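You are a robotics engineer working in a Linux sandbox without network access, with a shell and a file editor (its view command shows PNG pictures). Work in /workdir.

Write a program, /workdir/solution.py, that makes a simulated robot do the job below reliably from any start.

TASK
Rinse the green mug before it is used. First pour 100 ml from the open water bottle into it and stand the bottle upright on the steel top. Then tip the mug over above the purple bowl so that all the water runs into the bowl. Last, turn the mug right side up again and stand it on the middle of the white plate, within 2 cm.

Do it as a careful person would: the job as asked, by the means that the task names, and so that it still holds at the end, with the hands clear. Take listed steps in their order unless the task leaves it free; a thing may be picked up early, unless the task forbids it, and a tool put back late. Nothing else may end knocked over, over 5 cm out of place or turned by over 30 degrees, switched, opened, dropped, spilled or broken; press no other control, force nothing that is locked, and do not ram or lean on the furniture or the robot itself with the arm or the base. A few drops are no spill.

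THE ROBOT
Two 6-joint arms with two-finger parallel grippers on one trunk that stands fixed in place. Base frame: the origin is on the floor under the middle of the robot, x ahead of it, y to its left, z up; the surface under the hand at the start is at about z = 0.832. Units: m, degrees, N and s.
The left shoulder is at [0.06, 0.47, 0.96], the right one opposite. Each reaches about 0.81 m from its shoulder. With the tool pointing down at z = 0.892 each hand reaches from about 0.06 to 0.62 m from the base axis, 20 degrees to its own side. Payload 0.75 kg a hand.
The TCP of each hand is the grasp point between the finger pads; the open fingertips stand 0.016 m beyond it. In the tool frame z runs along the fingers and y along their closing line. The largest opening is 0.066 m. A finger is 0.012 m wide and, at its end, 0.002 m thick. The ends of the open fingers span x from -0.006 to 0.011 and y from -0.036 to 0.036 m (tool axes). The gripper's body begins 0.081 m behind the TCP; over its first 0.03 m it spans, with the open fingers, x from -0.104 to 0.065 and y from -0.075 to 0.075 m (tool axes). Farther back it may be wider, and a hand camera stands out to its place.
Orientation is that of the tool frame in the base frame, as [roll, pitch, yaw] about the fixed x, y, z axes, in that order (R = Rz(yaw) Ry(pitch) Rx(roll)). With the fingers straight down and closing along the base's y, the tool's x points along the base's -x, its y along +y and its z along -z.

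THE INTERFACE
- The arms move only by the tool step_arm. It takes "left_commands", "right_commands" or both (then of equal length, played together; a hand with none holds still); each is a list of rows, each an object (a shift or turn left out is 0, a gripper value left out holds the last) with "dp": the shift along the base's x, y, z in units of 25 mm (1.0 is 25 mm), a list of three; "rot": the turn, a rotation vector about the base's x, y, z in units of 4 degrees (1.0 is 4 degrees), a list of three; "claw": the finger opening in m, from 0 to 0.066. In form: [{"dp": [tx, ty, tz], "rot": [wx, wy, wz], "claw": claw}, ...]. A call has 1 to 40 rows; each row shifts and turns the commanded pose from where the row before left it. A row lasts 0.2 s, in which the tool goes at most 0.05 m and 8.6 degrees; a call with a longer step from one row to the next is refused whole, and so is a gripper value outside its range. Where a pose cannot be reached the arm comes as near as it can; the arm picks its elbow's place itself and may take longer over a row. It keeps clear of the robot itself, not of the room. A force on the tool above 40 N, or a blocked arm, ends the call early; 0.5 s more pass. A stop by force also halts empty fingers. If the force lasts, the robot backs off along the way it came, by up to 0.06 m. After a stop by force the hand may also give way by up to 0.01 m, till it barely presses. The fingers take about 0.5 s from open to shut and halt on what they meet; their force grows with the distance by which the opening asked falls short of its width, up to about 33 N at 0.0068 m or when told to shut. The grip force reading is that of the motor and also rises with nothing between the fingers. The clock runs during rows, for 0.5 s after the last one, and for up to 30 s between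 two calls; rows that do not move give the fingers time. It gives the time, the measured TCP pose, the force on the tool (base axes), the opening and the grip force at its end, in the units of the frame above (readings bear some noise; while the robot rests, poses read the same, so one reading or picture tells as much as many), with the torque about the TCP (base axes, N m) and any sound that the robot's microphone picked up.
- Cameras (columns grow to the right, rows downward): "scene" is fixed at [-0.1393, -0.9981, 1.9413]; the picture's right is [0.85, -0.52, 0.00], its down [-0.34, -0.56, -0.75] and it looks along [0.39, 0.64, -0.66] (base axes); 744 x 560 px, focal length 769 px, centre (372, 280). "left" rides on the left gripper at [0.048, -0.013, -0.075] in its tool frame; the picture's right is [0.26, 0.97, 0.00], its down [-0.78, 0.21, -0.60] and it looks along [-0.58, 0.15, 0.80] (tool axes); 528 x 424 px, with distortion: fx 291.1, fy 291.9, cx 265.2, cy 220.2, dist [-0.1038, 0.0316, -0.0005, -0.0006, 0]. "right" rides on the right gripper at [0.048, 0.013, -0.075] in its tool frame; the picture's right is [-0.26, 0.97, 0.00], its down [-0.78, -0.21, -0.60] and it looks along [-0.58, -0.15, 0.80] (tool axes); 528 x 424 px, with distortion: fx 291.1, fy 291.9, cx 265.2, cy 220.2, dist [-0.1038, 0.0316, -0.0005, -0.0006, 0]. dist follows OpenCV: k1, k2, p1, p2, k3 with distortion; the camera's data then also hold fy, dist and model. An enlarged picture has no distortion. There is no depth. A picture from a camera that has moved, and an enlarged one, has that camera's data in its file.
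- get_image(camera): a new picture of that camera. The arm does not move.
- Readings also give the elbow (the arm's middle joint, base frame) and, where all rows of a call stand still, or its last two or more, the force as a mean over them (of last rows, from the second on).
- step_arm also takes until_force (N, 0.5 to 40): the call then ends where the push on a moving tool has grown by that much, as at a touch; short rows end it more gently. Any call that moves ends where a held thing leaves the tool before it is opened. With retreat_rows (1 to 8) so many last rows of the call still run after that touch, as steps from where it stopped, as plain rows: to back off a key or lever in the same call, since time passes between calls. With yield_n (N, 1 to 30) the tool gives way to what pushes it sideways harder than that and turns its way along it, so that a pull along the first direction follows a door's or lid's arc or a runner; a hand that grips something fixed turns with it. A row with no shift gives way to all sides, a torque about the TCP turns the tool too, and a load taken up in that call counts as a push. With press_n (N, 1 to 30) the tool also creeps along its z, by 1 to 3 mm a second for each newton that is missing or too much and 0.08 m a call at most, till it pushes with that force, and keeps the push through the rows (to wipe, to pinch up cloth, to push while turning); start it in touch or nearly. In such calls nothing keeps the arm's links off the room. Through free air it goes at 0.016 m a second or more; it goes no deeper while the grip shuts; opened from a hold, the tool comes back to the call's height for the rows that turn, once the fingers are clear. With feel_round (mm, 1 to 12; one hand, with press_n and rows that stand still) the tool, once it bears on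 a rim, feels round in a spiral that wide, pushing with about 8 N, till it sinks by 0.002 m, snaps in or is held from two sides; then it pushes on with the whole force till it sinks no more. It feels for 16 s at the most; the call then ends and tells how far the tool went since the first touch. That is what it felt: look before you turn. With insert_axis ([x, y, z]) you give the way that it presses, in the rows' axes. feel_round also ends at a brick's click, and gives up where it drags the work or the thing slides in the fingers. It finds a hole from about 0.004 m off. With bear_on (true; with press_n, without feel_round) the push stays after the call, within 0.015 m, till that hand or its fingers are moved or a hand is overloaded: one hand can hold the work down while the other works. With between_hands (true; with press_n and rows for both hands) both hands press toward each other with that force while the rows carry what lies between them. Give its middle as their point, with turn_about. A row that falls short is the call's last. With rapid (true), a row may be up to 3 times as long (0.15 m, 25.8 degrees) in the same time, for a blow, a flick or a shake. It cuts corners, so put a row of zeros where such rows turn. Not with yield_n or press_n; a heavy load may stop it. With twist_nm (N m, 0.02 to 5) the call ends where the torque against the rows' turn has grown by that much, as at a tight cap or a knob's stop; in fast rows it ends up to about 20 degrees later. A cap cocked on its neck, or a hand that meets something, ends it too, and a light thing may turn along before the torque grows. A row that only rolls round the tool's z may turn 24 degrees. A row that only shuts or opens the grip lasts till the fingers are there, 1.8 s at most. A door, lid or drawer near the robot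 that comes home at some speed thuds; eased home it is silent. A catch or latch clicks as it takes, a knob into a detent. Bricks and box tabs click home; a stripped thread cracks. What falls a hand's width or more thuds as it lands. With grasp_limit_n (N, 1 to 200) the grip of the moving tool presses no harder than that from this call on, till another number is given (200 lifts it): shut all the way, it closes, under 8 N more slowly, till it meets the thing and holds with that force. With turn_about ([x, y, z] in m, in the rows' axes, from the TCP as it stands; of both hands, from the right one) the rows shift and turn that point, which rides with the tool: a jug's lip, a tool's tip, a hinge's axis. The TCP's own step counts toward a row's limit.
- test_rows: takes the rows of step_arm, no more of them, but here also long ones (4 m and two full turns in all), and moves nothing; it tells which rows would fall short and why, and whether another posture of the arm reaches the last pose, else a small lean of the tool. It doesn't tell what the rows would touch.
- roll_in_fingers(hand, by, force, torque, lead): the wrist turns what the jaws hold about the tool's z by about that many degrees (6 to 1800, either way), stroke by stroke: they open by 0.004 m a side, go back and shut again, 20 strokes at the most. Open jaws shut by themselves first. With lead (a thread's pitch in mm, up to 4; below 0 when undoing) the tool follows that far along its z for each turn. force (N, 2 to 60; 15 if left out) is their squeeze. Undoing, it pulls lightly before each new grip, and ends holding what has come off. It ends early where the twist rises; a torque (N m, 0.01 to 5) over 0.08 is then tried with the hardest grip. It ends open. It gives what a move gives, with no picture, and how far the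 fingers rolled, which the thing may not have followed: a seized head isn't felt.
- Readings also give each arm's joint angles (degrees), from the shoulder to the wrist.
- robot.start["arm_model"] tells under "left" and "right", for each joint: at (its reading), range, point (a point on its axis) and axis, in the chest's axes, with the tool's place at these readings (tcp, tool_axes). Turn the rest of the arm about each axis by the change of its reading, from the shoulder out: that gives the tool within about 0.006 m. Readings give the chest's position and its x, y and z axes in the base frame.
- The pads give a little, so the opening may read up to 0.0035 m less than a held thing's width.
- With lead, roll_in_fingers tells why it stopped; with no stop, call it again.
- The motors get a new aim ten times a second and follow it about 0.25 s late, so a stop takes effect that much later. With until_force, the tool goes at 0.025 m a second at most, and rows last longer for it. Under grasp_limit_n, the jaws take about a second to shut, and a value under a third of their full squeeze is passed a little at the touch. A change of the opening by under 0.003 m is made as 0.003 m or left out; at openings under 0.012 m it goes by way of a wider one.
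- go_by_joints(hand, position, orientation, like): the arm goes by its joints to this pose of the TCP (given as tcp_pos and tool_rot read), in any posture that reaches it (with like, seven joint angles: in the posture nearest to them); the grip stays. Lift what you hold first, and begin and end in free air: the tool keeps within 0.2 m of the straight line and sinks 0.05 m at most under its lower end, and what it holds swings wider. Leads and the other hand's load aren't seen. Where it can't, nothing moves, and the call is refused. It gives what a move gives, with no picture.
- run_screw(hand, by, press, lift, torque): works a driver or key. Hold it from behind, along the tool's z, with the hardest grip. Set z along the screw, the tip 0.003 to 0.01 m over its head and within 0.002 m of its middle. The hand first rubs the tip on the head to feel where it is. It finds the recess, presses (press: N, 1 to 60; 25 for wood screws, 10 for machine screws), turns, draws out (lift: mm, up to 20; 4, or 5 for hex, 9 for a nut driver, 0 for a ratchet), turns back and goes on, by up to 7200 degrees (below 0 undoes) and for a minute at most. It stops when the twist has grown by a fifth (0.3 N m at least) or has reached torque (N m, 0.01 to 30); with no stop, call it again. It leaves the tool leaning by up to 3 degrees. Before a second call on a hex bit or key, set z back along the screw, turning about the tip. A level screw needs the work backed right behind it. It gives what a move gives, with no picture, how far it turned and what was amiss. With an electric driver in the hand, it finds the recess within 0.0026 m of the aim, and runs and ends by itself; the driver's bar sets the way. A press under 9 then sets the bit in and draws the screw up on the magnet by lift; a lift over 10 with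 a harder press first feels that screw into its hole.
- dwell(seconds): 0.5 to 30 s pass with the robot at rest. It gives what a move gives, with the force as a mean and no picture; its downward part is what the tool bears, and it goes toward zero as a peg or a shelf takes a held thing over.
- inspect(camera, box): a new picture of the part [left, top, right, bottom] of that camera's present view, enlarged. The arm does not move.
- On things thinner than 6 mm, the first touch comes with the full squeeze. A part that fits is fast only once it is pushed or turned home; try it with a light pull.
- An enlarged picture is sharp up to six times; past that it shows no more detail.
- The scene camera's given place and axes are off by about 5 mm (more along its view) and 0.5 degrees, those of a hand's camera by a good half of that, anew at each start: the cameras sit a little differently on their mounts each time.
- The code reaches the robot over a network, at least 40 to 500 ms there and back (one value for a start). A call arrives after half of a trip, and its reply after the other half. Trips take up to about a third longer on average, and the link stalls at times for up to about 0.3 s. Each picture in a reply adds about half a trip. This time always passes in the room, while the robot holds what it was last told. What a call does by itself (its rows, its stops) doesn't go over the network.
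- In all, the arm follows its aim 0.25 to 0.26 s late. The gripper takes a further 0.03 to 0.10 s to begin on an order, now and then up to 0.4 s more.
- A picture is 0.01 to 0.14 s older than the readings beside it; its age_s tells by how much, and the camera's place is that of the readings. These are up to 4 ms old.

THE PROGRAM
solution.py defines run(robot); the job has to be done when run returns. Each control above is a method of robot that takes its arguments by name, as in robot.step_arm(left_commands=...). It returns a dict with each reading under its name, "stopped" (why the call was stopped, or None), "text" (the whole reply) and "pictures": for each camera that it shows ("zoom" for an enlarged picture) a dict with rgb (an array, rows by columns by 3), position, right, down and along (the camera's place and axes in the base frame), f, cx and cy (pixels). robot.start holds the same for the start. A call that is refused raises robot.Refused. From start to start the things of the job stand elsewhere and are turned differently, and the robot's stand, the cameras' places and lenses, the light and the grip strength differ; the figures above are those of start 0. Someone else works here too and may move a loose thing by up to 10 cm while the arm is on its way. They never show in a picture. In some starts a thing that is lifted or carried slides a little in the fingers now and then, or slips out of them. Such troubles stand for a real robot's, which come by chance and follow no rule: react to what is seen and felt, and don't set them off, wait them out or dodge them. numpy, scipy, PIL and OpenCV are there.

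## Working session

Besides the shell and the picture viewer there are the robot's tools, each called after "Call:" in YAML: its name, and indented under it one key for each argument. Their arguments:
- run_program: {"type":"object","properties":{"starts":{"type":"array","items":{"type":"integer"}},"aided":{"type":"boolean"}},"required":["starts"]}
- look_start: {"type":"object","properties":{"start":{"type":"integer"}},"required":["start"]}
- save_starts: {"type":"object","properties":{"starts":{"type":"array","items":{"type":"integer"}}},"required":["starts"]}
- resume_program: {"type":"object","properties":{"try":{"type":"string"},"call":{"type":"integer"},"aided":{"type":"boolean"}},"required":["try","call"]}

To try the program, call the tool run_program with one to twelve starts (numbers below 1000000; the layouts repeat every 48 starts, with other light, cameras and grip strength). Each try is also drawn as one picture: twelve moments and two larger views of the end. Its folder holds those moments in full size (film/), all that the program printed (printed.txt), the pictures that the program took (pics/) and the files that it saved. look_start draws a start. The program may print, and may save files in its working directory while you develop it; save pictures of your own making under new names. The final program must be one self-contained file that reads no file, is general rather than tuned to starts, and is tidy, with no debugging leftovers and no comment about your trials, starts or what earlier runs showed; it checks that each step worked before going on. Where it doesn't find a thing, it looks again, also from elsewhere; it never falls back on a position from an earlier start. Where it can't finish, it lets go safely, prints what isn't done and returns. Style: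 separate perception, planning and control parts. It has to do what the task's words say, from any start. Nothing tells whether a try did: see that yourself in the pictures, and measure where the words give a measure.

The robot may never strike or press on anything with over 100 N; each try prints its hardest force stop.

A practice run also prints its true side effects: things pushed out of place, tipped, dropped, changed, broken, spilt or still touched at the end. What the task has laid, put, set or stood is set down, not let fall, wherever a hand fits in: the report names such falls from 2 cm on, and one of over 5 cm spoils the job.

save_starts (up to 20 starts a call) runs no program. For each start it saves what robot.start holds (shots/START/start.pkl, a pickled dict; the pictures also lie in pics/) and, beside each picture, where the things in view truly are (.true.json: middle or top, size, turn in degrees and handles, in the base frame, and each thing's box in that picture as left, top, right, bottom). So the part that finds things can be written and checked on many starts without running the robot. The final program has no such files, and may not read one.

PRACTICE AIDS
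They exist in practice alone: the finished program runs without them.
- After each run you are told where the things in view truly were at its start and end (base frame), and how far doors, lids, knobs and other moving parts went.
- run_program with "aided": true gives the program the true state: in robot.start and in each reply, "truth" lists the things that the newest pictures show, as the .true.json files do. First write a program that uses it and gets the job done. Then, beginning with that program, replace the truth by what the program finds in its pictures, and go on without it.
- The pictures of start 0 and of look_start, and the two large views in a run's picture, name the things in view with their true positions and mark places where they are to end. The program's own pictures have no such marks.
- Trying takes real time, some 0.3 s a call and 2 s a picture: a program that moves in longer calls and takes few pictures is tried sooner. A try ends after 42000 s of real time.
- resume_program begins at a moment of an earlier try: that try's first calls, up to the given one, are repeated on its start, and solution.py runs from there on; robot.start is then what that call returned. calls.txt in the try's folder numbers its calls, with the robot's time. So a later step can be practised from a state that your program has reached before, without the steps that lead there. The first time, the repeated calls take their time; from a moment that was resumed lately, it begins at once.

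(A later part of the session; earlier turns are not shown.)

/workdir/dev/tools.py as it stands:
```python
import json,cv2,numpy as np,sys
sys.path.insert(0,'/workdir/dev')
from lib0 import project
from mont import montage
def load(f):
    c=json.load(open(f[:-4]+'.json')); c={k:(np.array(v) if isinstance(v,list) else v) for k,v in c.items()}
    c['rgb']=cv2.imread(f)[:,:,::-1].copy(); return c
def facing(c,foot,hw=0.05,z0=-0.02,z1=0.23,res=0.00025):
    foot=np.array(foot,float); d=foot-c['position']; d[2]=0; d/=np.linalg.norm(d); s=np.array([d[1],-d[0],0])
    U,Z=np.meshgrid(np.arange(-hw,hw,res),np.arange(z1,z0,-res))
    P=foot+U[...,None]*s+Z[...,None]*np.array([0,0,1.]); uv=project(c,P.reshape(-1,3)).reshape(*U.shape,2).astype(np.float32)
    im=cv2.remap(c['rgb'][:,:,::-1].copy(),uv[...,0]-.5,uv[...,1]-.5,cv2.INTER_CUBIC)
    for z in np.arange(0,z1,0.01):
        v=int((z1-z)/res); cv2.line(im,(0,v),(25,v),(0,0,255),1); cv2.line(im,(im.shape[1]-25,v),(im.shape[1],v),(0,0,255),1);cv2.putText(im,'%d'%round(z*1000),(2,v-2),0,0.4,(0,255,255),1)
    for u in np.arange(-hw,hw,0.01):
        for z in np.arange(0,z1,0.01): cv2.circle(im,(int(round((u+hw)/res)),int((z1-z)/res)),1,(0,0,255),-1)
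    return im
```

```bash
cd /workdir && cat src/j_hands.py
```

```text
# ======================================================================================
# Control: handling the mug and the bottle
# ======================================================================================

class Hand:
    """An arm that takes one thing, carries it and sets it down."""
    shape = None
    HELD_WIDTHS = SQUEEZE = None
    HOVER = 0.04                                 # height from which a load is felt down

    def __init__(self, work, arm):
        self.work, self.arm, self.camera, self.linkage = work, arm, arm.camera, arm.linkage
        self.in_hand = None                      # pose of the held thing in the tool frame
        self.taken_from = None                   # the thing's pose when it was gripped
        self.trail = []                          # tool poses through which it was carried since
        self.way_out = []                        # tool poses that lead from here to free air

    def room(self):
        return self.work.room(self.arm)

    def close_in(self, seen, approach, sight, tolerances):
        """Go through the tool poses `approach(seen)`, looking and aiming anew at each of them."""
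        for stage, tolerance in enumerate(tolerances):
            for attempt in range(4):
                if stage or attempt:
                    tools = approach(seen)
                    self.way_out = tools[max(stage - 1, 0)::-1]
                    self.arm.move(tools[stage], step=0.012)
                    self.arm.settle(tools[stage], within=0.6 * tolerance)
                now = sight(seen, stage)
                if now is None or now.gap(seen)[0] > (0.03 if stage else 0.06):
                    raise Lost(f"the {self.shape.name} is not where it was")
                seen = now
                print("  stage", stage, "off", (approach(seen)[stage].p - self.arm.pose.p) * 1e3, round(self.arm.pose.gap(approach(seen)[stage])[1], 1))  #DBG
                if self.arm.pose.gap(approach(seen)[stage])[0] < tolerance:
                    break
        return seen

    def grip(self, seen):
        in_hand = self.arm.pose.inverse() @ seen
        self.arm.grip(0.0, self.SQUEEZE)
        print("  gripped", self.arm.width)  #DBG
        self.in_hand, self.taken_from, self.trail = in_hand, seen, []
        track(self, "grip")  #DBG
        self.check_hold()

    def check_hold(self):
        if not self.HELD_WIDTHS[0] < self.arm.width < self.HELD_WIDTHS[1]:
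            raise Lost(f"the {self.shape.name} is not in the fingers")

    def carry(self, *tools, **pace):
        self.trail += tools
        self.arm.move(*tools, **pace)
        track(self, "carry")  #DBG
        self.check_hold()

    def way_back(self):
        """The trail backwards, from where the tool is to above the place the load came from."""
        remoteness = [np.dot(self.arm.pose.gap(tool), [1.0, 0.002]) for tool in self.trail]
        return self.trail[int(np.argmin(remoteness))::-1] if self.trail else []

    def lower(self, tool):
        """Bring the load down onto its support, which it should meet with the tool at this pose."""
        self.arm.move(tool.shifted(self.HOVER * UP), step=0.01)
        track(self, "hover")  #DBG
        if not self.arm.lower_to_touch(tool):
            raise Trouble(f"the {self.shape.name} met no support")
        track(self, "down")  #DBG

    def let_go(self):
        self.arm.grip(Arm.OPEN)
        way, self.in_hand, self.way_out = self.way_out, None, []
        self.arm.retreat(way)


class MugHand(Hand):
    shape, HELD_WIDTHS, SQUEEZE = Mug, (0.005, 0.02), 200.0
    error = np.zeros(3)                          # of the arm's readings, as last found at the mug

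    def sight(self, expected, stage):
        """The mug's pose, handle and all. From the later stages only a part of it shows."""
        if stage < 2:
            body = self.camera.sight_near(Mug, expected, 0.035 if stage else 0.07)
            view = body and self.camera.look_closely(body(0.08 * UP), 0.085)
            guess, leeway = body and handle_yaw(view, body), (0.003, 1.0)
        else:
            view, guess, leeway = self.camera.look_closely(expected(0.08 * UP), 0.085), expected, (0.005, 1.5)
        if guess is None:
            return None
        fit = refine(view, Mug, guess, *leeway, with_handle=True)
        print("  handle", fit.value.p, round(fit.value.yaw, 1), to_rotvec(fit.value.R @ rot_z(-fit.value.yaw)).round(1), round(fit.support, 2), (fit.spread * [1e3, 1e3, 1e3, 1, 1, 1]).round(1))  #DBG
        print("    end", stage, end_offset(view, fit.value))  #DBG
        draw(view, Mug.edges(view, fit.value) + Mug.handle_edges(view, fit.value), "handle")  #DBG
        return fit.value if fit.support > 0.45 else None

    def find_handle(self):
        """Look down on the mug to learn how it is turned."""
        mug = self.work.things[Mug]
        options = gaze_options(self.linkage, self.room(), mug(0.09 * UP), 76.0, 0.27, (35.0, 60.0, 20.0, -35.0), 9.0)
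        self.work.go_to(self.arm, first_good(options, "look at the mug"))
        seen = self.sight(mug, 0)
        if seen is None:
            raise Lost("the mug or its handle does not show")
        self.work.things[Mug] = standing(mug.p, seen.yaw, mug.p[2])

    def take(self, posture, pitch):
        """Grip the mug by its handle."""
        mug = self.work.things[Mug]

        def sight(expected, stage):
            seen = self.sight(expected, stage)
            return seen if seen and abs(wrap(seen.yaw - mug.yaw)) < 25.0 else None

        self.work.go_to(self.arm, posture)
        seen = self.close_in(mug, lambda pose: handle_approach(self.linkage, pose, pitch), sight, (0.06, 0.012, 0.006, 0.0035))
        self.error = np.clip(seen.p - mug.p, -0.02, 0.02)
        self.grip(seen)

    def lift(self, height):
        self.carry(self.arm.pose.shifted(height * UP), step=0.008)
        self.measure_hold()

    def measure_hold(self):
        """See how the mug sits in the fingers now."""
        self.check_hold()
        view = self.camera.look_closely(self.arm.pose(self.in_hand(0.07 * UP)), 0.085)
        view.hidden = ()                         # the handle lies in front of the fingers
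        in_hand = held_mug(view, self.arm.pose, self.in_hand)
        if in_hand is None:
            raise Lost("the mug does not show in the fingers")
        self.in_hand = in_hand

    def place_of(self, shape):
        """Where the middle of this thing's foot is in the arm's readings, judged from the held mug."""
        self.measure_hold()
        mug = self.arm.pose @ self.in_hand
        return mug.p - self.work.mug_from(shape, mug.shifted(-self.error))

    def release(self):
        self.way_out = way_off_handle(self.arm.pose @ self.in_hand, self.in_hand)
        self.let_go()

    def move_to(self, goal):
        """Take the mug from above and stand it at another place on the top."""
        mug = self.work.things[Mug]
        posture, pitch, lift = first_good(mug_move_options(self.linkage, self.room(), mug, goal), "move the mug")
        self.take(posture, pitch)
        self.lift(lift)
        target = Pose(rot_z(goal.yaw - self.taken_from.yaw) @ self.taken_from.R, goal.p + self.error)
        hover = target.shifted(lift * UP) @ self.in_hand.inverse()
        self.carry(hover)
        self.measure_hold()
        self.lower(target @ self.in_hand.inverse())
        self.release()
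        self.work.things[Mug] = goal

    def put_back(self):
        """Stand the mug where it was taken."""
        way = self.way_back()
        if way:
            self.arm.move(*way)
        self.lower(self.taken_from @ self.in_hand.inverse())
        self.let_go()

    def empty(self):
        """Take the mug, turn it over above the bowl until it has drained, and turn it back."""
        arm, things = self.arm, self.work.things
        self.work.refresh(Mug, Bowl)
        self.take(*first_good(rinse_options(self.linkage, self.room(), things[Mug]), "take the mug"))
        self.lift(0.04)
        self.work.refresh(Bowl)
        bowl = things[Bowl].shifted(self.error)
        for attempt in range(5):
            options = tip_options(self.linkage, self.room().having(Bowl, bowl), [arm.pose], self.in_hand, arm.joints)
            _, way, tipping = first_good(options, "tip the mug over the bowl")
            arrived = attempt and arm.pose.gap(way[-1])[0] < 0.05
            self.carry(*way, step=0.015)
            if arrived:
                break
            print("  bowl", bowl.p)  #DBG
            bowl = Pose(p=self.place_of(Bowl))
            print("  bowl", bowl.p)  #DBG
        else:
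            raise Lost("the bowl or the mug does not stay in its place")
        self.carry(*tipping[1:5], turn=5.0)
        self.carry(*tipping[5:], turn=2.5)
        arm.rest(3.0)
        tipped = arm.pose
        print("@@ tipped", round((tipped @ self.in_hand).tilt), brief(truth_of(self.arm.robot).get("mug")))  #DBG
        self.carry(*tipping[::-1])
        self.measure_hold()
        if (tipped @ self.in_hand).tilt < 110.0:
            raise Trouble("the mug did not turn far enough")

    def stand_on_plate(self):
        """Bring the mug over the plate, lower it until it is seen to stand on the middle, and let go."""
        arm, things = self.arm, self.work.things
        if self.in_hand is None:
            self.take(*first_good(mug_take_options(self.linkage, self.room(), things[Mug]), "take the mug"))
            self.lift(0.06)
        self.work.refresh(Plate)
        self.work.watch(Plate)
        well = things[Plate](Plate.well_height * UP) + self.error
        way, yaw = first_good(set_down_options(self.linkage, self.room(), arm.joints, self.in_hand, well, 0.06), "reach the plate")
        self.carry(*way)
        spot, touching = standing(-Mug.middle * heading(yaw), yaw, Plate.well_height), False
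        for attempt in range(8):
            goal = spot.shifted(self.place_of(Plate))
            mug, tool = arm.pose @ self.in_hand, goal @ self.in_hand.inverse()
            miss = level_distance(mug.p, goal.p)
            print("  over plate", ((mug.p - goal.p) * 1e3).round(1))  #DBG
            if touching and miss < 0.004 + 0.0006 * attempt:
                break
            hover = tool.shifted(self.HOVER * UP)
            self.carry(arm.pose.shifted(max(hover.p[2] - arm.pose.p[2], 0.0) * UP), hover, step=0.012)
            arm.settle(hover)
            touching = miss < 0.012
            if touching:
                self.lower(tool)
        else:
            raise Trouble("the mug does not come to the plate's middle")
        things[Mug] = spot.shifted(things[Plate].p)
        self.release()


class BottleHand(Hand):
    shape, HELD_WIDTHS, SQUEEZE = Bottle, (0.045, 0.0645), 9.0

    def sight(self, expected, stage):
        view = self.camera.look_closely(expected(Bottle.ring), 0.04 if stage else 0.085)
        return bottle_from_aside(view, expected, 0.03 if stage else 0.07)

    def take(self):
        """Centre the open fingers over the neck, slide them down the shoulder, grip and lift."""
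        posture, azimuth = first_good(bottle_options(self.linkage, self.room()), "take the bottle")
        self.work.go_to(self.arm, posture)
        seen = self.close_in(self.work.things[Bottle], lambda pose: bottle_approach(pose, azimuth), self.sight, (0.06, 0.012, 0.0025))
        tools = bottle_approach(seen, azimuth)
        self.way_out = tools[-2::-1]
        self.arm.move(tools[-1], step=0.008)
        self.arm.settle(tools[-1], within=0.003, tries=2)
        self.grip(standing(seen.p, azimuth, seen.p[2]))
        self.carry(self.arm.pose.shifted(BOTTLE_LIFT * UP), step=0.008)

    def put_back(self):
        """Right the bottle, stand it where it was taken and check that it stands."""
        way = self.way_back()
        if way:
            self.arm.move(*way)
            self.arm.settle(way[-1], within=0.004)
        self.lower(self.taken_from @ self.in_hand.inverse())
        bottle, tool = self.arm.pose @ self.in_hand, self.arm.pose
        self.way_out = [tool.shifted(-0.03 * tool.axis + 0.01 * UP), bottle_approach(bottle, bottle.yaw)[0]]
        self.let_go()
        if self.sight(standing(bottle.p, z=bottle.p[2]), 0) is None:
            raise Lost("the bottle does not show upright")
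```

```bash
cd /workdir && cat src/k_pour.py src/l_job.py; cat dev/dbg.py dev/build.py dev/ed.py
```

```text
# ======================================================================================
# Control: pouring
# ======================================================================================

class Pouring:
    """The right hand tilts the bottle while the left hand's camera watches its mouth and the water."""
    TARGET, ENOUGH, FIRST_POUR = 100.0, 97.0, 90.0                # ml
    DRY_TILT = 45.0                              # nothing runs out up to here

    def __init__(self, work, hand, millilitres):
        self.work, self.hand, self.arm, self.camera = work, hand, hand.arm, work.left.camera
        self.millilitres = millilitres
        self.aim = work.things[Mug]              # the mug's place as the right arm reads it
        self.mug = self.camera.sight_near(Mug, standing(self.aim.p), 0.06)
        if self.mug is None:
            raise Lost("the mug is not where it was")
        self.plan = first_good(pour_options(hand.linkage, hand.room(), [self.arm.pose], self.arm.joints), "pour")[1]
        self.tilt, self.gauge = 0.0, None

    def run(self):
        self.lead_up()
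        tilt, rate = self.pour()
        for _ in range(8):
            if self.millilitres >= self.ENOUGH:
                return
            tilt, rate = self.top_up(tilt, rate)
        raise Trouble("the water does not run")

    def tool_at(self, tilt):
        lip_height = np.interp(tilt, POUR_TILTS, self.plan.lip_heights)
        return pour_pose(self.aim, self.plan.ahead, tilt, lip_height) @ self.hand.in_hand.inverse()

    def look(self):
        """A picture of the mug and the bottle's mouth, if the mug still stands where it did."""
        view = self.camera.look_closely(self.mug(0.105 * UP), 0.068)
        fit = refine(view, Mug, self.mug, 0.003, 0.3)
        if fit.support < 0.45 or fit.value.gap(self.mug)[0] > 0.004:
            raise Lost("the mug was moved")
        return view

    def expected_bottle(self):
        """The bottle's pose as the left camera should see it."""
        return self.mug @ Pose(p=-self.aim.p) @ self.arm.pose @ self.hand.in_hand

    def aim_by(self, bottle):
        """Correct the aim by where the left camera sees the bottle. Gives the size of the correction."""
        miss = self.mug.R.T @ (bottle(Bottle.ring) - self.expected_bottle()(Bottle.ring))
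        print("  aim", round(self.tilt, 1), miss * 1e3)  #DBG
        self.aim = self.aim.shifted(-miss)
        return np.linalg.norm(miss)

    def lead_up(self):
        """Bring the bottle, tilted but not running, to where its mouth is seen over the mug."""
        self.hand.carry(self.tool_at(0.0), step=0.015)
        self.look()
        self.hand.carry(*map(self.tool_at, (10.0, 20.0, 30.0, 40.0, self.DRY_TILT)), step=0.015, turn=4.0)
        self.tilt = self.DRY_TILT
        for _ in range(4):
            self.arm.settle(self.tool_at(self.tilt), within=0.004)
            bottle = self.camera.sight_near(Bottle, self.expected_bottle(), 0.06)
            if bottle is None:
                raise Lost("the bottle's mouth does not show")
            if self.aim_by(bottle) < 0.005:
                break
        self.hand.trail += map(self.tool_at, POUR_TILTS[POUR_TILTS > self.DRY_TILT])
        self.gauge = WaterGauge(self.look(), self.mug)

    def tilt_to(self, tilt):
        self.tilt = tilt
        self.arm.move(self.tool_at(tilt), step=0.02, turn=8.0)
        self.hand.check_hold()

    def pour(self):
        """Tilt on as long as the flow is too thin, and stop it just short of the target.

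        Gives the last tilt and the flow at that tilt."""
        readings, tilt, rate = [], self.DRY_TILT + 4.0, 0.0
        try:
            while tilt < POUR_TILTS[-1]:
                before = self.arm.time
                self.tilt_to(tilt)
                view = self.look()
                fit = refine(view, Bottle, self.expected_bottle(), 0.004, 3.0)
                if fit.support > 0.6:
                    self.aim_by(fit.value)
                held = self.gauge.millilitres(view)
                print("  pour", self.arm.time, round(tilt, 1), held and round(held, 1), round(self.gauge.step, 3), round(fit.support, 2), round(rate, 1))  #DBG
                if held is None and not readings:
                    tilt += np.interp(tilt, [70.0, 82.0], [2.5, 1.3])
                    continue
                if held is None:
                    break
                readings = (readings or [(before - 1.0, self.millilitres)]) + [(self.arm.time, held)]
                rate, held = trend(readings)
                cycle = self.arm.time - before
                if held + rate * 1.1 * cycle >= self.FIRST_POUR:
                    break
                if rate < np.clip((self.TARGET - held) / 5.0, 3.0, 8.0):
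                    tilt += np.interp(tilt, [70.0, 85.0], [1.4, 0.6])
        finally:
            self.tilt_to(max(self.tilt - 14.0, self.DRY_TILT))
        self.measure()
        return tilt, max(rate, 2.0)

    def top_up(self, tilt, rate):
        """Let the water run for as long as the missing amount takes."""
        before, resting = self.millilitres, self.tool_at(self.tilt)
        seconds = min((self.TARGET - before) / rate, 5.0)
        running = self.tool_at(min(tilt, POUR_TILTS[-1]))
        self.arm.follow(glide(self.arm.pose, running, turn=4.0) + [running] * int(seconds / 0.2) + glide(running, resting, turn=8.0))
        self.measure()
        flow = (self.millilitres - before) / seconds
        return (tilt + 1.0, rate) if flow < 0.6 * rate else (tilt, flow)

    def measure(self):
        """Read the gauge once the water is calm."""
        self.arm.rest(2.5)
        self.millilitres = self.gauge.millilitres(self.look()) or self.millilitres
        print("@@ measured", round(self.millilitres, 1), round(self.gauge.step, 3), round(self.gauge.level * 1e3, 2))  #DBG


def trend(readings, span=3.5):
    """Slope and last value of a line through the newest of these (time, value) readings."""
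    times, values = np.array(readings).T
    newest = np.arange(len(times)) >= min(np.searchsorted(times, times[-1] - span), len(times) - 3)
    slope, last = np.polyfit(times[newest] - times[-1], values[newest], 1)
    return max(float(slope), 0.0), float(last)


# ======================================================================================
# Control: the job
# ======================================================================================

Step = namedtuple("Step", "name action needed")


class Job:
    ATTEMPTS = 5

    def __init__(self, robot):
        self.work = Workplace(robot)
        self.mug, self.bottle = MugHand(self.work, self.work.left), BottleHand(self.work, self.work.right)
        self.millilitres = 0.0
        self.steps = [Step("pour 100 ml into the mug", self.fill, (Bottle, Mug, Bowl, Plate)),
                      Step("stand the bottle on the top", self.stand_bottle, (Bottle, Mug, Bowl, Plate)),
                      Step("empty the mug into the bowl", self.mug.empty, (Mug, Bowl, Plate)),
                      Step("stand the mug on the plate", self.serve, (Mug, Plate))]

    def run(self):
        """Do the steps in their order; after trouble, put things down, look anew and try again."""
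        failures, looked = 0, False
        while self.steps and failures < self.ATTEMPTS:
            step = self.steps[0]
            try:
                if not looked:
                    self.work.survey(step.needed)
                    self.mug.find_handle()
                    looked = True
                step.action()
                self.steps.pop(0)
                failures = 0
            except (Trouble, self.work.left.robot.Refused) as trouble:
                print(f"Trouble while trying to {step.name}: {trouble}")
                failures, looked = failures + 1, False
                self.withdraw()
        self.withdraw()
        print("Not done: " + "; ".join(step.name for step in self.steps) if self.steps else "The job is done.")

    def withdraw(self):
        """Put down what the hands hold and take them clear of the things."""
        for hand in (self.bottle, self.mug):
            for action in (hand.put_back if hand.in_hand else None, hand.let_go, partial(self.work.go_home, hand.arm)):
                try:
                    if action:
                        action()
                except (Trouble, hand.arm.robot.Refused) as trouble:
                    print(f"Trouble while withdrawing the {hand.arm.side} hand: {trouble}")

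    def fill(self):
        if self.millilitres >= Pouring.ENOUGH:
            return
        work, left = self.work, self.work.left
        linkages = left.linkage, work.right.linkage
        if filling_ease(*linkages, work.room(left), work.things[Mug]) < 0.6:
            self.mug.move_to(first_good(filling_place_options(*linkages, work.room(left)), "a place for filling the mug"))
        work.go_to(left, first_good(watch_options(left.linkage, work.room(left)), "watch the mug"))
        work.refresh(Mug, Plate, Bowl)
        self.bottle.take()
        pouring = Pouring(work, self.bottle, self.millilitres)
        try:
            pouring.run()
        finally:
            self.millilitres = pouring.millilitres

    def stand_bottle(self):
        if self.bottle.in_hand:
            self.bottle.put_back()
        self.work.go_home(self.work.right)

    def serve(self):
        self.mug.stand_on_plate()
        mug = self.work.things[Mug]
        miss = level_distance(self.work.mug_from(Plate, mug), -Mug.middle * heading(mug.yaw))
        print("@@ off", round(miss * 1e3, 1))  #DBG
        if miss > 0.010:
            raise Trouble(f"the mug stands {miss * 1000:.0f} mm off the plate's middle")


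def run(robot):
    Job(robot).run()
np.set_printoptions(precision=4,suppress=True,linewidth=200)
_N=[0]
def draw(view,edges,tag):
    im=np.ascontiguousarray(view.rgb[:,:,::-1].astype(np.uint8))
    im[view.free<.5]//=2
    for e in edges:
        ok=np.broadcast_to(e.in_sight,len(e.points))
        for u,k in zip(view.project(e.points),ok):
            if k and np.abs(u).max()<3000: cv2.circle(im,(int(u[0]*8-4),int(u[1]*8-4)),6,(0,0,255),-1,cv2.LINE_AA,3)
    _N[0]+=1; cv2.imwrite('d%03d_%s.jpg'%(_N[0],tag),im)
def truth_of(robot,*names,camera='scene'):
    T={t['name'].split()[-1]:t for t in robot.get_image(camera=camera).get('truth',[])}
    for n in names: print('   TRUTH',{k:v for k,v in T.get(n,{}).items() if k not in('box',)})
    return T
import builtins
_log=open('log.txt','w')
def print(*a):
    s=' '.join(map(str,a)); _log.write(s+'\n'); _log.flush()
    if s.startswith('@@') or not s.startswith((' ','mount')): builtins.print(s)

def brief(t): return t and (t['centre'],t.get('tilt'))

def end_offset(view,pose):
    out=[]
    for e in Mug.handle_edges(view,pose):
        uv,n,o,w,seen=edge_offsets(view,e,14); out+=[np.median(o)/view.pixels_per_metre(e.points[0])*1e3,w.mean()]
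    return np.round(out,1)
def track(hand,tag):
    if 'truth' not in hand.arm.robot.start or hand.in_hand is None: return
    t=truth_of(hand.arm.robot,camera=hand.arm.side).get(hand.shape.name)
    if t is None: return print('    track',tag,'unseen')
    P=hand.arm.pose@hand.in_hand; c=P([0.019,0,0.0475] if hand.shape is Mug else [0,0,0.1065])
    print('    track',hand.shape.name,tag,round(hand.arm.time),'err',((np.array(t['centre'])-c)*1e3).round(0),'tilt',t.get('tilt',0),round(P.tilt),'z',t['centre'][2],'w',hand.arm.width)
import sys,glob
final='--final' in sys.argv; extra=[a for a in sys.argv[1:] if a!='--final']
text=''.join(open(f).read() for f in sorted(glob.glob('/workdir/src/*.py')))
if final: text=''.join(l for l in text.splitlines(True) if '#DBG' not in l)
else: text+='\n\n'+open('/workdir/dev/dbg.py').read()
for f in extra: text+='\n\n'+open(f).read()
open('/workdir/solution.py','w').write(text); compile(text,'solution.py','exec'); print(len(text.splitlines()),'lines')
def sub(p,old,new):
    p='/workdir/src/'+p+'.py'; s=open(p).read(); assert s.count(old)==1,(p,s.count(old),old[:60]); open(p,'w').write(s.replace(old,new))
def between(p,a,b,new):
    p='/workdir/src/'+p+'.py'; s=open(p).read(); i=s.index(a); j=s.index(b,i) if b else len(s); open(p,'w').write(s[:i]+new+s[j:])
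```

```bash
cd /workdir && cat src/c_view.py src/d_shapes.py
```

```text
# ======================================================================================
# Perception: pictures and edge fitting
# ======================================================================================

class View:
    """One picture with its camera, and the colour maps that the finders use."""

    def __init__(self, picture, correction=Pose(), hidden=()):
        self.rgb = np.asarray(picture["rgb"], np.float32)
        axes = np.column_stack([picture["right"], picture["down"], picture["along"]])
        self.camera = correction @ Pose(Rotation.from_matrix(axes).as_matrix(), picture["position"])
        self.focal = np.array([picture["f"], picture.get("fy", picture["f"])], float)
        self.centre = np.array([picture["cx"], picture["cy"]], float)
        self.distortion = picture.get("dist")
        self.size = np.array(self.rgb.shape[1::-1])
        self.hidden = hidden                     # point sets whose hulls block the sight

    def project(self, points):
        local = (np.asarray(points, float) - self.camera.p) @ self.camera.R
        xy = local[..., :2] / np.maximum(local[..., 2:], 1e-3)
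        if self.distortion is not None:
            k1, k2, p1, p2, _ = self.distortion
            x, y = xy[..., 0], xy[..., 1]
            r2 = np.minimum(x * x + y * y, 2.0)
            tangential = np.stack([2 * p1 * x * y + p2 * (r2 + 2 * x * x),
                                   2 * p2 * x * y + p1 * (r2 + 2 * y * y)], axis=-1)
            xy = xy * (1 + k1 * r2 + k2 * r2 * r2)[..., None] + np.clip(tangential, -0.01, 0.01)
        return self.centre + self.focal * xy

    def pixels_per_metre(self, point):
        return self.focal[0] / max((point - self.camera.p) @ self.camera.axis, 0.02)

    def sample(self, image, uv):
        """Values of a map at picture places of any array shape."""
        flat = np.clip(uv, -10, 2000).reshape(-1, 2).astype(np.float32) - 0.5
        padded = np.pad(flat, ((0, -len(flat) % 512), (0, 0))).reshape(-1, 512, 2)
        values = cv2.remap(image, padded, None, cv2.INTER_LINEAR, borderMode=cv2.BORDER_REPLICATE)
        return values.reshape(-1, *image.shape[2:])[:len(flat)].reshape(*uv.shape[:-1], *image.shape[2:])

    def shows(self, uv):
        return self.sample(self.free, uv) > 0.5

    @cached_property
    def free(self):
        """1 where the picture shows the room, 0 at its border and behind the robot."""
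        free = np.zeros(self.rgb.shape[:2], np.float32)
        free[2:-2, 2:-2] = 1.0
        for points in self.hidden:
            ahead = points[(points - self.camera.p) @ self.camera.axis > 0.005]
            if len(ahead) >= 3:
                hull = cv2.convexHull(np.clip(self.project(ahead), -9000, 9000).astype(np.int32))
                cv2.fillConvexPoly(free, hull, 0.0)
        return free

    @cached_property
    def smooth(self):
        return cv2.GaussianBlur(self.rgb, (0, 0), 0.8)

    @cached_property
    def log(self):
        return np.log(self.smooth + 10.0)

    @cached_property
    def light(self):
        return self.log.mean(axis=2)

    @cached_property
    def dark(self):
        return -self.light

    @cached_property
    def pale(self):
        return self.mixed(self.smooth, 0.5, 0.0, 0.5)

    @cached_property
    def green(self):
        return self.mixed(self.log, -0.5, 1.0, -0.5)

    @cached_property
    def green_nearby(self):
        return cv2.dilate(self.green, cv2.getStructuringElement(cv2.MORPH_ELLIPSE, (9, 9)))

    @cached_property
    def green_paint(self):
        return self.mixed(self.smooth, -0.5, 1.0, -0.5)

    @cached_property
    def blue(self):
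        return self.mixed(self.log, -1.0, 0.0, 1.0)

    @cached_property
    def purple(self):
        return np.clip(np.minimum(self.mixed(self.log, 0.0, -1.0, 1.0), self.mixed(self.log, 2.0, -2.0, 0.0)), -0.1, 0.35)

    @cached_property
    def yellow(self):
        return np.minimum(self.mixed(self.log, 0.0, 1.0, -1.0), self.mixed(self.log, 1.0, 0.0, -1.0))

    @cached_property
    def yellow_paint(self):
        return np.minimum(self.mixed(self.smooth, 0.0, 1.0, -1.0), self.mixed(self.smooth, 1.0, 0.0, -1.0))

    @staticmethod
    def mixed(image, *weights):
        return image @ np.array(weights, np.float32)


Edge = namedtuple("Edge", "points outward image strength in_sight", defaults=[True])
Edge.__doc__ = """Model points on an edge, points just outside it, the map in which the value falls
on the way out, the fall that counts as a full edge, and which of the points can be seen."""

Fit = namedtuple("Fit", "value support spread")
Fit.__doc__ = """A fitted value, the share of the expected edge that was found on it, and the
standard deviations of the fitted parameters."""


def edge_offsets(view, edge, reach):
    """For each point of an edge: its place, the normal, the offset to the best fall, its weight."""
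    uv = view.project(edge.points)
    along = np.gradient(uv, axis=0)
    normal = unit(np.stack([along[:, 1], -along[:, 0]], axis=1) + 1e-9)
    normal *= np.where(np.sum(normal * (view.project(edge.outward) - uv), axis=1) < 0, -1.0, 1.0)[:, None]
    steps = np.arange(-np.ceil(reach) - 2, np.ceil(reach) + 2.1, 0.5)
    profile = view.sample(edge.image, uv[:, None] + steps[:, None] * normal[:, None])
    fall = (profile[:, :-6] - profile[:, 6:]) / edge.strength
    steps = steps[3:-3]
    best = np.argmax((np.minimum(fall, 1.0) + 0.2 * fall)[:, 1:-1] * (1 - 0.3 * (steps[1:-1] / steps[-1]) ** 2), axis=1) + 1
    before, peak, after = (fall[np.arange(len(uv)), best + k] for k in (-1, 0, 1))
    offset = steps[best] + 0.5 * np.clip(0.5 * (before - after) / np.minimum(before - 2 * peak + after, -1e-6), -1, 1)
    seen = view.shows(uv) & view.shows(uv + offset[:, None] * normal) & edge.in_sight
    return uv, normal, offset, np.clip(1.5 * peak - 0.5, 0.0, 1.0) * seen, seen


def fit_edges(view, edges_at, start, sigma, reaches, noise=0.6):
    """Adjust parameters until the edges `edges_at(parameters)` lie on those of the picture.

    `sigma` tells how far each parameter may be from `start`, `reaches` how many pixels are
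    searched in each round.
    """
    start, sigma = np.asarray(start, float), np.asarray(sigma, float)
    x = start.copy()

    def places(parameters):
        return view.project(np.concatenate([edge.points for edge in edges_at(parameters)]))

    for reach in reaches:
        found = [edge_offsets(view, edge, reach) for edge in edges_at(x)]
        uv, normal, offset, weight, seen = (np.concatenate(part) for part in zip(*found))
        jacobian = np.stack([np.sum((places(x + 0.01 * step) - uv) * normal, axis=1) / 0.01
                             for step in np.diag(sigma)], axis=1)
        change = np.zeros(len(x))
        for width in np.geomspace(max(reach, 1.5), max(0.25 * reach, 1.2), 6):
            trust = weight / (1 + ((offset - jacobian @ change) / width) ** 2) ** 2 / (4 * noise ** 2)
            information = jacobian.T @ (jacobian * trust[:, None]) + np.eye(len(x))
            change = np.linalg.solve(information, jacobian.T @ (trust * offset) - (x - start) / sigma)
        x = x + change * sigma
    on_edge = weight * (np.abs(offset - jacobian @ change) < 3 * noise)
    support = on_edge.sum() / max(seen.sum(), 0.35 * len(seen))
    return Fit(x, float(support), sigma * np.sqrt(np.diag(np.linalg.inv(information))))


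# ======================================================================================
# Perception: what the things look like
# ======================================================================================

Contrast = namedtuple("Contrast", "inner outer image strength")
Contrast.__doc__ = """Pairs of points, with x towards the camera, between which a map falls by about
`strength`; without outer points the fall is taken to the picture's median. A thing has a set of
contrasts for each way it can look; they tell roughly where it is, and its edges tell exactly."""


def round_edge(pose, radius, height, angles, image, strength, outward=(0.001, 0.0)):
    return Edge(pose(circle(radius, height, angles)),
                pose(circle(radius + outward[0], height + outward[1], angles)), image, strength)


class Mug:
    """Green mug with a white inside; its handle lies along its x."""
    name, radius, height, grid, view_radius = "mug", 0.039, 0.095, (0.005, 0.005, 0.015), 0.062
    least_support = 0.55
    foot_radius = 0.037
    white_rim = (0.0376, 0.0935)                 # radius and height at which white turns green
    handle = np.array([[0.045, 0, 0.079], [0.052, 0, 0.0805], [0.059, 0, 0.079], [0.065, 0, 0.074],
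                       [0.069, 0, 0.067], [0.071, 0, 0.058]])       # upper part of its middle line
    handle_width, handle_depth = 0.015, 0.010
    middle = 0.009                               # from the axis, halfway to the middle of body and handle
    inner_radii, floor_height = (0.034, 0.0355), 0.005         # inside, at the foot and at the rim

    @classmethod
    def inner_radius(cls, height):
        return np.interp(height, [0.0, cls.height], cls.inner_radii)

    @classmethod
    def millilitres(cls, level):
        return 1e6 * np.pi * cls.inner_radius(level / 2) ** 2 * max(level - cls.floor_height, 0.0)

    @classmethod
    def contrasts(cls):
        front, around = np.linspace(-75, 75, 9), np.arange(0.0, 360.0, 30.0)
        wall = np.concatenate([circle(0.0388, height, front) for height in (0.09, 0.075)])
        flanks = np.array([[0.0, side, height] for height in (0.05, 0.065, 0.08) for side in (-1, 1)])
        from_aside = [Contrast(wall, None, "green", 0.4),
                      Contrast(wall, circle(0.026, 0.095, np.tile(front, 2)), "green", 0.4),
                      Contrast(flanks * [1, 0.033, 1] + [0.02, 0, 0], flanks * [1, 0.049, 1], "green", 0.3),
                      Contrast(circle(0.032, 0.095, around), circle(0.039, 0.085, 0 * around), "pale", 40.0)]
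        from_above = [Contrast(circle(0.0385, 0.093, around), circle(radius, 0.093, around), "green_nearby", 0.15)
                      for radius in (0.028, 0.05)]
        return [from_aside, from_above]

    @classmethod
    def edges(cls, view, pose):
        eye = pose.inverse()(view.camera.p)
        edges = [round_edge(pose, *cls.white_rim, np.arange(0.0, 360.0, 4.0), view.pale, 30.0)]
        flare = (cls.radius - cls.foot_radius) / cls.height
        heights = np.linspace(0.012, 0.088, 20)[:, None]
        grazing = (cls.foot_radius + eye[2] * flare) / np.hypot(eye[0], eye[1])
        for side in (-1, 1):
            angle = azimuth_of(eye) + side * np.degrees(np.arccos(min(grazing, 1.0)))
            wall = (cls.foot_radius + flare * heights) * heading(angle) + heights * UP
            edges.append(Edge(pose(wall), pose(wall + 0.001 * heading(angle)), view.green_paint, 10.0,
                              grazing < 0.6))
        return edges

    @classmethod
    def handle_edges(cls, view, pose):
        """The handle's two flanks and its outer end, as they show from above."""
        line = np.concatenate([np.linspace(a, b, 3, endpoint=False) for a, b in zip(cls.handle, cls.handle[1:])])
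        edges = [Edge(pose(line + [0, side * cls.handle_width / 2, 0]), pose(line + [0, side * cls.handle_width, 0]),
                      view.green, 0.15) for side in (-1, 1)]
        rays = (cls.handle - pose.inverse()(view.camera.p)) * [1, 0, 1]
        last = np.argmax(np.arctan2(rays[:, 0], -rays[:, 2]))
        outward = unit(np.cross(rays[last], [0, 1, 0]))
        end = cls.handle[last] + cls.handle_depth / 2 * outward + np.linspace([0, -0.002, 0], [0, 0.002, 0], 12)
        return edges + [Edge(pose(end), pose(end + 0.001 * outward), view.green, 0.15)]


class Bowl:
    name, radius, height, grid, view_radius = "bowl", 0.108, 0.095, (0.008, 0.008, 0.015), 0.135
    least_support = 0.45

    @classmethod
    def contrasts(cls):
        far, near = np.linspace(80, 280, 16), np.linspace(-60, 60, 6)
        return [[Contrast(circle(0.098, 0.095, far), circle(0.118, 0.095, far), "purple", 0.3),
                 Contrast(circle(0.085, 0.095, near), None, "purple", 0.3)]]

    @classmethod
    def edges(cls, view, pose):
        """The rim, wherever the outer wall does not show beside it."""
        eye, around = pose.inverse()(view.camera.p) - cls.height * UP, np.arange(0.0, 360.0, 3.0)
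        rim = round_edge(pose, cls.radius, cls.height - 0.002, around, view.purple, 0.2)
        return [rim._replace(in_sight=heading(around) @ eye - cls.radius < 0.4 * eye[2])]


class Plate:
    name, radius, height, grid, view_radius = "plate", 0.134, 0.025, (0.008, 0.008, 0.015), 0.16
    least_support = 0.38
    well_height = 0.009

    @classmethod
    def contrasts(cls):
        around = np.arange(0.0, 360.0, 15.0)
        return [[Contrast(circle(0.125, 0.024, around), circle(0.143, 0.025, around), "light", 0.3),
                 Contrast(circle(0.08, 0.012, around[::2]), None, "light", 0.3)]]

    @classmethod
    def edges(cls, view, pose):
        return [round_edge(pose, cls.radius, cls.height - 0.002, np.arange(0.0, 360.0, 3.0), view.smooth[..., 2].copy(), 25.0)]


class Lid:
    name, radius, height, grid = "lid", 0.016, 0.013, 0.004

    @classmethod
    def contrasts(cls):
        around = np.arange(0.0, 360.0, 45.0)
        return [[Contrast(circle(0.003, 0.013, around), None, "yellow", 0.8),
                 Contrast(circle(0.011, 0.013, around), circle(0.028, 0.008, around), "yellow", 0.8)]]


class Bottle:
    """Clear bottle, known by the yellow ring round its neck."""
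    name, radius, height, grid, view_radius = "bottle", 0.032, 0.213, (0.003, 0.003, 0.015), 0.045
    least_support = 0.55
    ring_radius, ring_heights = 0.0155, (0.1972, 0.2008)
    ring = 0.199 * UP
    mouth_radius = 0.012

    @classmethod
    def contrasts(cls):
        near = np.linspace(-120, 120, 12)
        ring = circle(0.0145, 0.199, near)
        return [[Contrast(ring, None, "yellow", 0.5),
                 Contrast(ring, circle(0.022, 0.193, near), "yellow", 0.4),
                 Contrast(ring, circle(0.004, 0.207, near), "yellow", 0.4)]]

    @classmethod
    def edges(cls, view, pose):
        eye = pose.inverse()(view.camera.p) - cls.ring
        towards, distance = azimuth_of(eye), np.hypot(eye[0], eye[1])
        low, high = cls.ring_heights
        steep, far = bool(eye[2] > 0.55 * distance), np.linspace(92, 130, 8)
        from_above = [round_edge(pose, cls.ring_radius, height, towards + angles, view.yellow_paint, 25.0)
                      for height, angles in ((low, np.linspace(-88, 88, 30)), (high, far), (high, -far))]
        from_aside = [round_edge(pose, cls.ring_radius, height, towards + np.linspace(-62, 62, 18), view.yellow, 0.3, (0.0, way))
                      for height, way in ((low, -0.001), (high, 0.001))]
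        for side in (-1, 1):
            outward = heading(towards + side * np.degrees(np.arccos(min(cls.ring_radius / distance, 1.0))))
            end = cls.ring_radius * outward + np.linspace(low + 0.001, high - 0.0006, 14)[:, None] * UP
            from_aside.append(Edge(pose(end), pose(end + 0.001 * outward), view.yellow, 0.3))
        return ([edge._replace(in_sight=steep) for edge in from_above]
                + [edge._replace(in_sight=not steep) for edge in from_aside])
```

```bash
cd /workdir && cat src/e_find.py; cat dev/p5.py; cat dev/t3.py; cat dev/base.py; ls dev
```

```text
# ======================================================================================
# Perception: finding things
# ======================================================================================

def lattice(low, high, step):
    axes = [np.arange(a, b + 1e-9, c) for a, b, c in zip(low, high, np.broadcast_to(step, 3))]
    return np.stack(np.meshgrid(*axes, indexing="ij"), axis=-1).reshape(-1, 3)


def contrast_scores(view, contrasts, places, R, stride=1):
    """For each place, how well all of these contrasts show in the picture (1 at best)."""
    towards = (view.camera.p - places) @ R
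    towards = unit(towards * [1, 1, 0] + 1e-9)
    frames = np.stack([towards, np.cross(UP, towards), np.broadcast_to(UP, towards.shape)], axis=1) @ R.T
    scores = []
    for contrast in contrasts:
        image = getattr(view, contrast.image)
        inner = view.project(places[:, None] + contrast.inner[::stride] @ frames)
        shown, outside = view.shows(inner), np.median(image[::4, ::4])
        if contrast.outer is not None:
            outer = view.project(places[:, None] + contrast.outer[::stride] @ frames)
            shown, outside = shown & view.shows(outer), view.sample(image, outer)
        fall = (view.sample(image, inner) - outside) / contrast.strength
        merit = 0.9 * np.clip(fall, -1, 1) + 0.033 * np.clip(fall, -3, 3)
        scores.append(np.sum(merit * shown, axis=1) / np.maximum(shown.sum(axis=1), 0.7 * shown.shape[1]))
    return np.exp(np.mean(np.log(np.maximum(scores, 0.01)), axis=0))


def candidates(view, shape, places, R=np.eye(3), count=8, least=0.25):
    """The likeliest distinct poses of a thing among these places, best first."""
    uv = view.project(places + R[:, 2] * shape.height)
    margin = 0.3 * view.size * (shape.radius > 0.1)
    places = places[np.all((uv > -margin) & (uv < view.size + margin), axis=1)]
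    if len(places) == 0:
        return []
    looks = shape.contrasts()
    places = np.concatenate([places[np.argsort(-contrast_scores(view, look, places, R, stride=3))[:1200]] for look in looks])
    scores, found = np.max([contrast_scores(view, look, places, R) for look in looks], axis=0), []
    while len(found) < count and scores.max() > least:
        best = places[np.argmax(scores)]
        found.append(Pose(R, best))
        found[-1].score = scores.max()  #DBG
        scores = np.where(np.linalg.norm(places - best, axis=1) < 0.05, 0.0, scores)
    return found


def refine(view, shape, pose, shift, turn, with_handle=False, pivot=None):
    """Fit a thing's pose to its edges. `shift` and `turn` are the leeway along and about its axes."""
    pivot = pose(shape.height * UP) if pivot is None else pivot

    def pose_at(x):
        return pose.turned(pose.R @ x[3:], pivot).shifted(pose.R @ x[:3])

    def edges_at(x):
        trial = pose_at(x)
        return shape.edges(view, trial) + (shape.handle_edges(view, trial) if with_handle else [])

    scale = view.pixels_per_metre(pose(shape.height * UP))
    widest = np.clip(1.6 * shape.grid[0] * scale, 4.0, 60.0)
    sigma = [*np.broadcast_to(shift, 3), *(turn if np.ndim(turn) else (turn, turn, 6.0))]
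    fit = fit_edges(view, edges_at, np.zeros(6), sigma, np.geomspace(widest, 3.0, 5), noise=max(0.6, 0.00025 * scale))
    return Fit(pose_at(fit.value), fit.support, fit.spread)


def at_height(view, shape, pose, z):
    """The pose slid along the line of sight until the thing's foot is at this height."""
    ray = pose(shape.height * UP) - view.camera.p
    return pose.shifted(ray * (z - pose.p[2]) / ray[2])


FINGER_CORNERS = np.array([[0.0157, 0.0124, -0.015], [0.0094, 0.0002, 0.0148],     # outward of the pad's face
                           [-0.0007, 0.0, 0.0147], [-0.0074, 0.0, -0.020]])


def finger_hulls(width):
    """Points in the tool frame whose hulls cover what the two fingers hide."""
    outline = np.array([[0.0125, -0.002, 0.018], [-0.003, -0.002, 0.018], [0.0125, 0.004, 0.018], [0.029, 0.030, -0.05],
                        [0.021, -0.002, -0.03], [-0.016, -0.002, -0.05], [-0.016, 0.03, -0.05]])
    return [(outline + [0, width / 2, 0]) * [1, side, 1] for side in (-1, 1)]


def mount_error(view, width):
    """How far a hand's camera sits from its given place, judged by the fingers in its picture.

    `view` is in the tool frame.
    """
    def edges_at(error):
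        edges = []
        for side in (-1, 1):
            corners = (FINGER_CORNERS + [0, width / 2, 0]) * [1, side, 1] - error
            for a, b, shares, outward in ((1, 0, np.linspace(0.12, 1, 16), [0, 0, 1]), (1, 2, np.linspace(0.2, 0.8, 5), [0, -side, 0]),
                                          (2, 3, np.linspace(0.1, 1, 16), [0, -side, 0])):
                line = corners[a] + shares[:, None] * (corners[b] - corners[a])
                edges.append(Edge(line, line + 0.002 * np.array(outward), view.dark, 0.35))
        return edges

    fit = fit_edges(view, edges_at, np.zeros(3), [0.0025] * 3, (20, 12, 6, 3), noise=0.8)
    print("mount", fit.value * 1e3, fit.support)  #DBG
    return fit.value if fit.support > 0.5 else np.zeros(3)


def handle_yaw(view, mug):
    """The mug's pose turned so that its x lies along the handle, seen from above; or None."""
    turns = np.arange(0.0, 360.0, 2.0)
    line = Mug.handle[1:5]

    def greenness(side):
        points = np.stack([mug((line + [0, side, 0]) @ rot_z(turn).T) for turn in turns])
        uv = view.project(points)
        return np.where(view.shows(uv), np.clip(view.sample(view.green, uv) / 0.4, 0.0, 1.3), 0.0).mean(axis=1)

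    scores = (greenness(-0.003) + greenness(0.003) - greenness(-0.012) - greenness(0.012)) / 2
    print("    handle score", scores.max().round(2))  #DBG
    return Pose(mug.R @ rot_z(turns[np.argmax(scores)]), mug.p) if scores.max() > 0.35 else None


def bottle_from_aside(view, expected, reach):
    """Where the bottle stands, by the bearing and the width of its ring in an undistorted picture
    taken from about the ring's height; or None."""
    yellow = (view.yellow > np.median(view.yellow) + 0.4).astype(np.uint8)
    _, labels, stats, _ = cv2.connectedComponentsWithStats(cv2.morphologyEx(yellow, cv2.MORPH_OPEN, np.ones((3, 3))))
    ahead = azimuth_of(expected.p - view.camera.p)
    for label in 1 + np.argsort(-stats[1:, cv2.CC_STAT_AREA])[:6]:
        pixels = np.argwhere(labels == label)[:, ::-1] + 0.5
        rays = np.column_stack([(pixels - view.centre) / view.focal, np.ones(len(pixels))]) @ view.camera.R.T @ rot_z(ahead)
        right, left = np.percentile(np.degrees(np.arctan2(rays[:, 1], rays[:, 0])), [0.2, 99.8])
        distance = Bottle.ring_radius / np.sin(np.radians(max(left - right, 0.5) / 2))
        rise = np.median(rays[:, 2] / np.hypot(rays[:, 0], rays[:, 1])) * (distance - 0.8 * Bottle.ring_radius)
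        guess = Pose(p=view.camera.p + distance * heading(ahead + (left + right) / 2) + rise * UP - Bottle.ring)
        if np.linalg.norm(guess.p - expected.p) < reach + 0.03:
            fit = refine(view, Bottle, guess, 0.01, 4.0)
            print("  aside", guess.p, fit.value(Bottle.ring) - Bottle.ring, round(fit.support, 2))  #DBG
            place = fit.value(Bottle.ring) - Bottle.ring
            if fit.support > 0.42 and np.linalg.norm(place - expected.p) < reach:
                return Pose(p=place)
    return None


def levelled(pose, pivot):
    """The pose of a standing thing, its seeming tilt taken for an error in the hand's orientation."""
    upright = pose.turned(np.degrees(np.cross(pose.axis, UP)), pivot)
    return standing(upright.p, upright.yaw, upright.p[2])


def held_mug(view, tool, in_hand):
    """The mug's pose in the tool frame, allowing for it to have swung or slid between the pads; or None."""
    pinch, mug = tool([0.004, 0.0, -0.005]), tool @ in_hand
    fits = [refine(view, Mug, mug.turned(angle * tool.R[:, 1], pinch).shifted(-slide * mug.axis),
                   (0.003, 0.0012, 0.003), (1.0, 4.0, 2.0), with_handle=True, pivot=pinch)
            for slide in (0.0, 0.01) for angle in (0.0, -12.0, 12.0, -25.0, 25.0)]
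    best = max(fits, key=lambda fit: fit.support - 0.006 * fit.value.gap(mug)[1])
    print("  held", [round(f.support, 2) for f in fits], round(best.support, 2), to_rotvec(mug.R.T @ best.value.R).round(1), (1e3 * (mug.inverse()(pinch) - best.value.inverse()(pinch))).round(1))  #DBG
    draw(view, Mug.edges(view, best.value) + Mug.handle_edges(view, best.value), "held")  #DBG
    return tool.inverse() @ best.value if best.support > 0.4 else None


class WaterGauge:
    """Finds the water's edge on the mug's far wall, where a blue tint ends that a first picture lacks."""
    HEIGHTS = np.arange(-0.002, 0.075, 0.00025)

    def __init__(self, view, mug):
        far = azimuth_of(mug.inverse()(view.camera.p)) + np.linspace(140.0, 220.0, 60)
        self.wall = mug(np.stack([circle(Mug.inner_radius(height), height, far) for height in self.HEIGHTS]))
        self.first = self.tint(view)

    def tint(self, view):
        return view.sample(view.blue, view.project(self.wall))

    def millilitres(self, view):
        """What the mug holds, or None if no new edge shows."""
        profile = np.median(self.tint(view) - self.first, axis=1)
        means = np.convolve(profile, np.full(12, 1 / 12), "valid")          # over 3 mm
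        below, above = means[:-20], means[20:]                              # 2 mm are left between
        best = int(np.argmax(below - above))
        step = below[best] - above[best]
        shares = np.clip((profile[best + 8:best + 24] - above[best]) / max(step, 1e-6), 0.0, 1.0)
        level = np.interp(best + 7.5 + shares.sum(), np.arange(len(profile)), self.HEIGHTS)
        self.step, self.level = step, level  #DBG
        return Mug.millilitres(level) if step > 0.035 and level > Mug.floor_height - 0.002 else None
def run(robot):
    job=Job(robot); w=job.work; h=job.mug
    w.survey((Bottle,Mug,Bowl,Plate)); h.find_handle(); job.fill(); job.stand_bottle()
    h.take(*first_good(rinse_options(h.linkage,h.room(),w.things[Mug]),'take')); h.lift(0.14)
    room=h.room().without(Mug); P=lattice([.36,-.1,TOP_Z],[.72,.40,TOP_Z],.02)
    for p in sorted(P,key=lambda p:-room.clearance(np.array([[*p,0.]]),with_top=False))[:60:3]:
        try: _,way,tipping=first_good(tip_options(h.linkage,room.having(Bowl,standing(p)),[h.arm.pose],h.in_hand,h.arm.joints),'dump')
        except Trouble: continue
        print('@@ dump at',p); h.carry(*way); h.carry(*tipping[1:5],turn=5.0); h.carry(*tipping[5:],turn=2.5); h.arm.rest(4.0); break
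exec(open('/workdir/dev/base.py').read())
import builtins
L=Linkage('left');R=Linkage('right'); log=[]
def fg(o,w):
    n=[0]
    def cnt():
        for x in o: n[0]+=1; yield x
    best=(-1,None)
    for x in cnt():
        best=max(best,x,key=lambda p:p[0])
        if best[0]>=.95: break
    log.append('%s %.2f/%d'%(w,best[0],n[0])); return best[1]
def things_of(s):
    r,T=shot(s); th={Mug:standing(np.array(T['mug']['centre'])+[0,.019,0],-90),Bowl:standing(T['bowl']['centre']),Plate:standing(T['plate']['centre']),Bottle:standing(T['bottle']['centre'])}
    if 'lid' in T: th[Lid]=standing(T['lid']['centre'])
    return th
if __name__=='__main__':
  for s in eval(sys.argv[1]):
    t=time.time(); th=things_of(s); HOME=np.array([60.1,24.5,33,0,123,60.1]); room=Room(th,R.balls(HOME)); log.clear()
    g=fg(filling_place_options(L,R,room),'place')
    if g is None: print(s,log); continue
    mv=fg(mug_move_options(L,room,th[Mug],g),'move'); th[Mug]=g; room=Room(th,R.balls(HOME))
    w=fg(watch_options(L,room),'watch'); b=fg(bottle_options(R,Room(th,L.balls(w))),'bot'); p=fg(pour_options(R,Room(th,L.balls(w))),'pour'); ri=fg(rinse_options(L,room,g),'rinse')
    print(s,g.p[:2],round(level_distance(g.p,R.shoulder),2),round(level_distance(g.p,th[Plate].p)-.172,3),mv and mv[1:],b and round(b[1]),ri and ri[1],*[l for l in log if float(l.split()[1].split('/')[0])<.95],'%.0fs'%(time.time()-t))
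import sys,pickle,json,glob,time,os; sys.path.insert(0,'/workdir/dev')
for f in sorted(glob.glob('/workdir/src/*.py')): exec(compile(open(f).read(),f,'exec'))
from tools import load,montage,facing
np.set_printoptions(precision=3,suppress=True,linewidth=200)
def shot(s):
    r=pickle.load(open(f'/workdir/shots/{s}/start.pkl','rb')); T={}
    for c in('scene','left','right'):
        for t in json.load(open(f'/workdir/shots/{s}/pics/000_{c}.true.json'))['things']: T[t['name'].split()[-1]]=t
    return r,T
base.py
build.py
dbg.py
e1.py
e2.py
e3.py
e4.py
ed.py
lib0.py
lint.py
m1.png
m1.py
m2.png
m2.py
m3.py
mont.py
p1.py
p2.py
p3.py
p4.py
p5.py
p6.py
pours.sh
src_025
summ.py
t1.py
t2.py
t3.py
t4.py
t5.py
t6.py
tools.py
```

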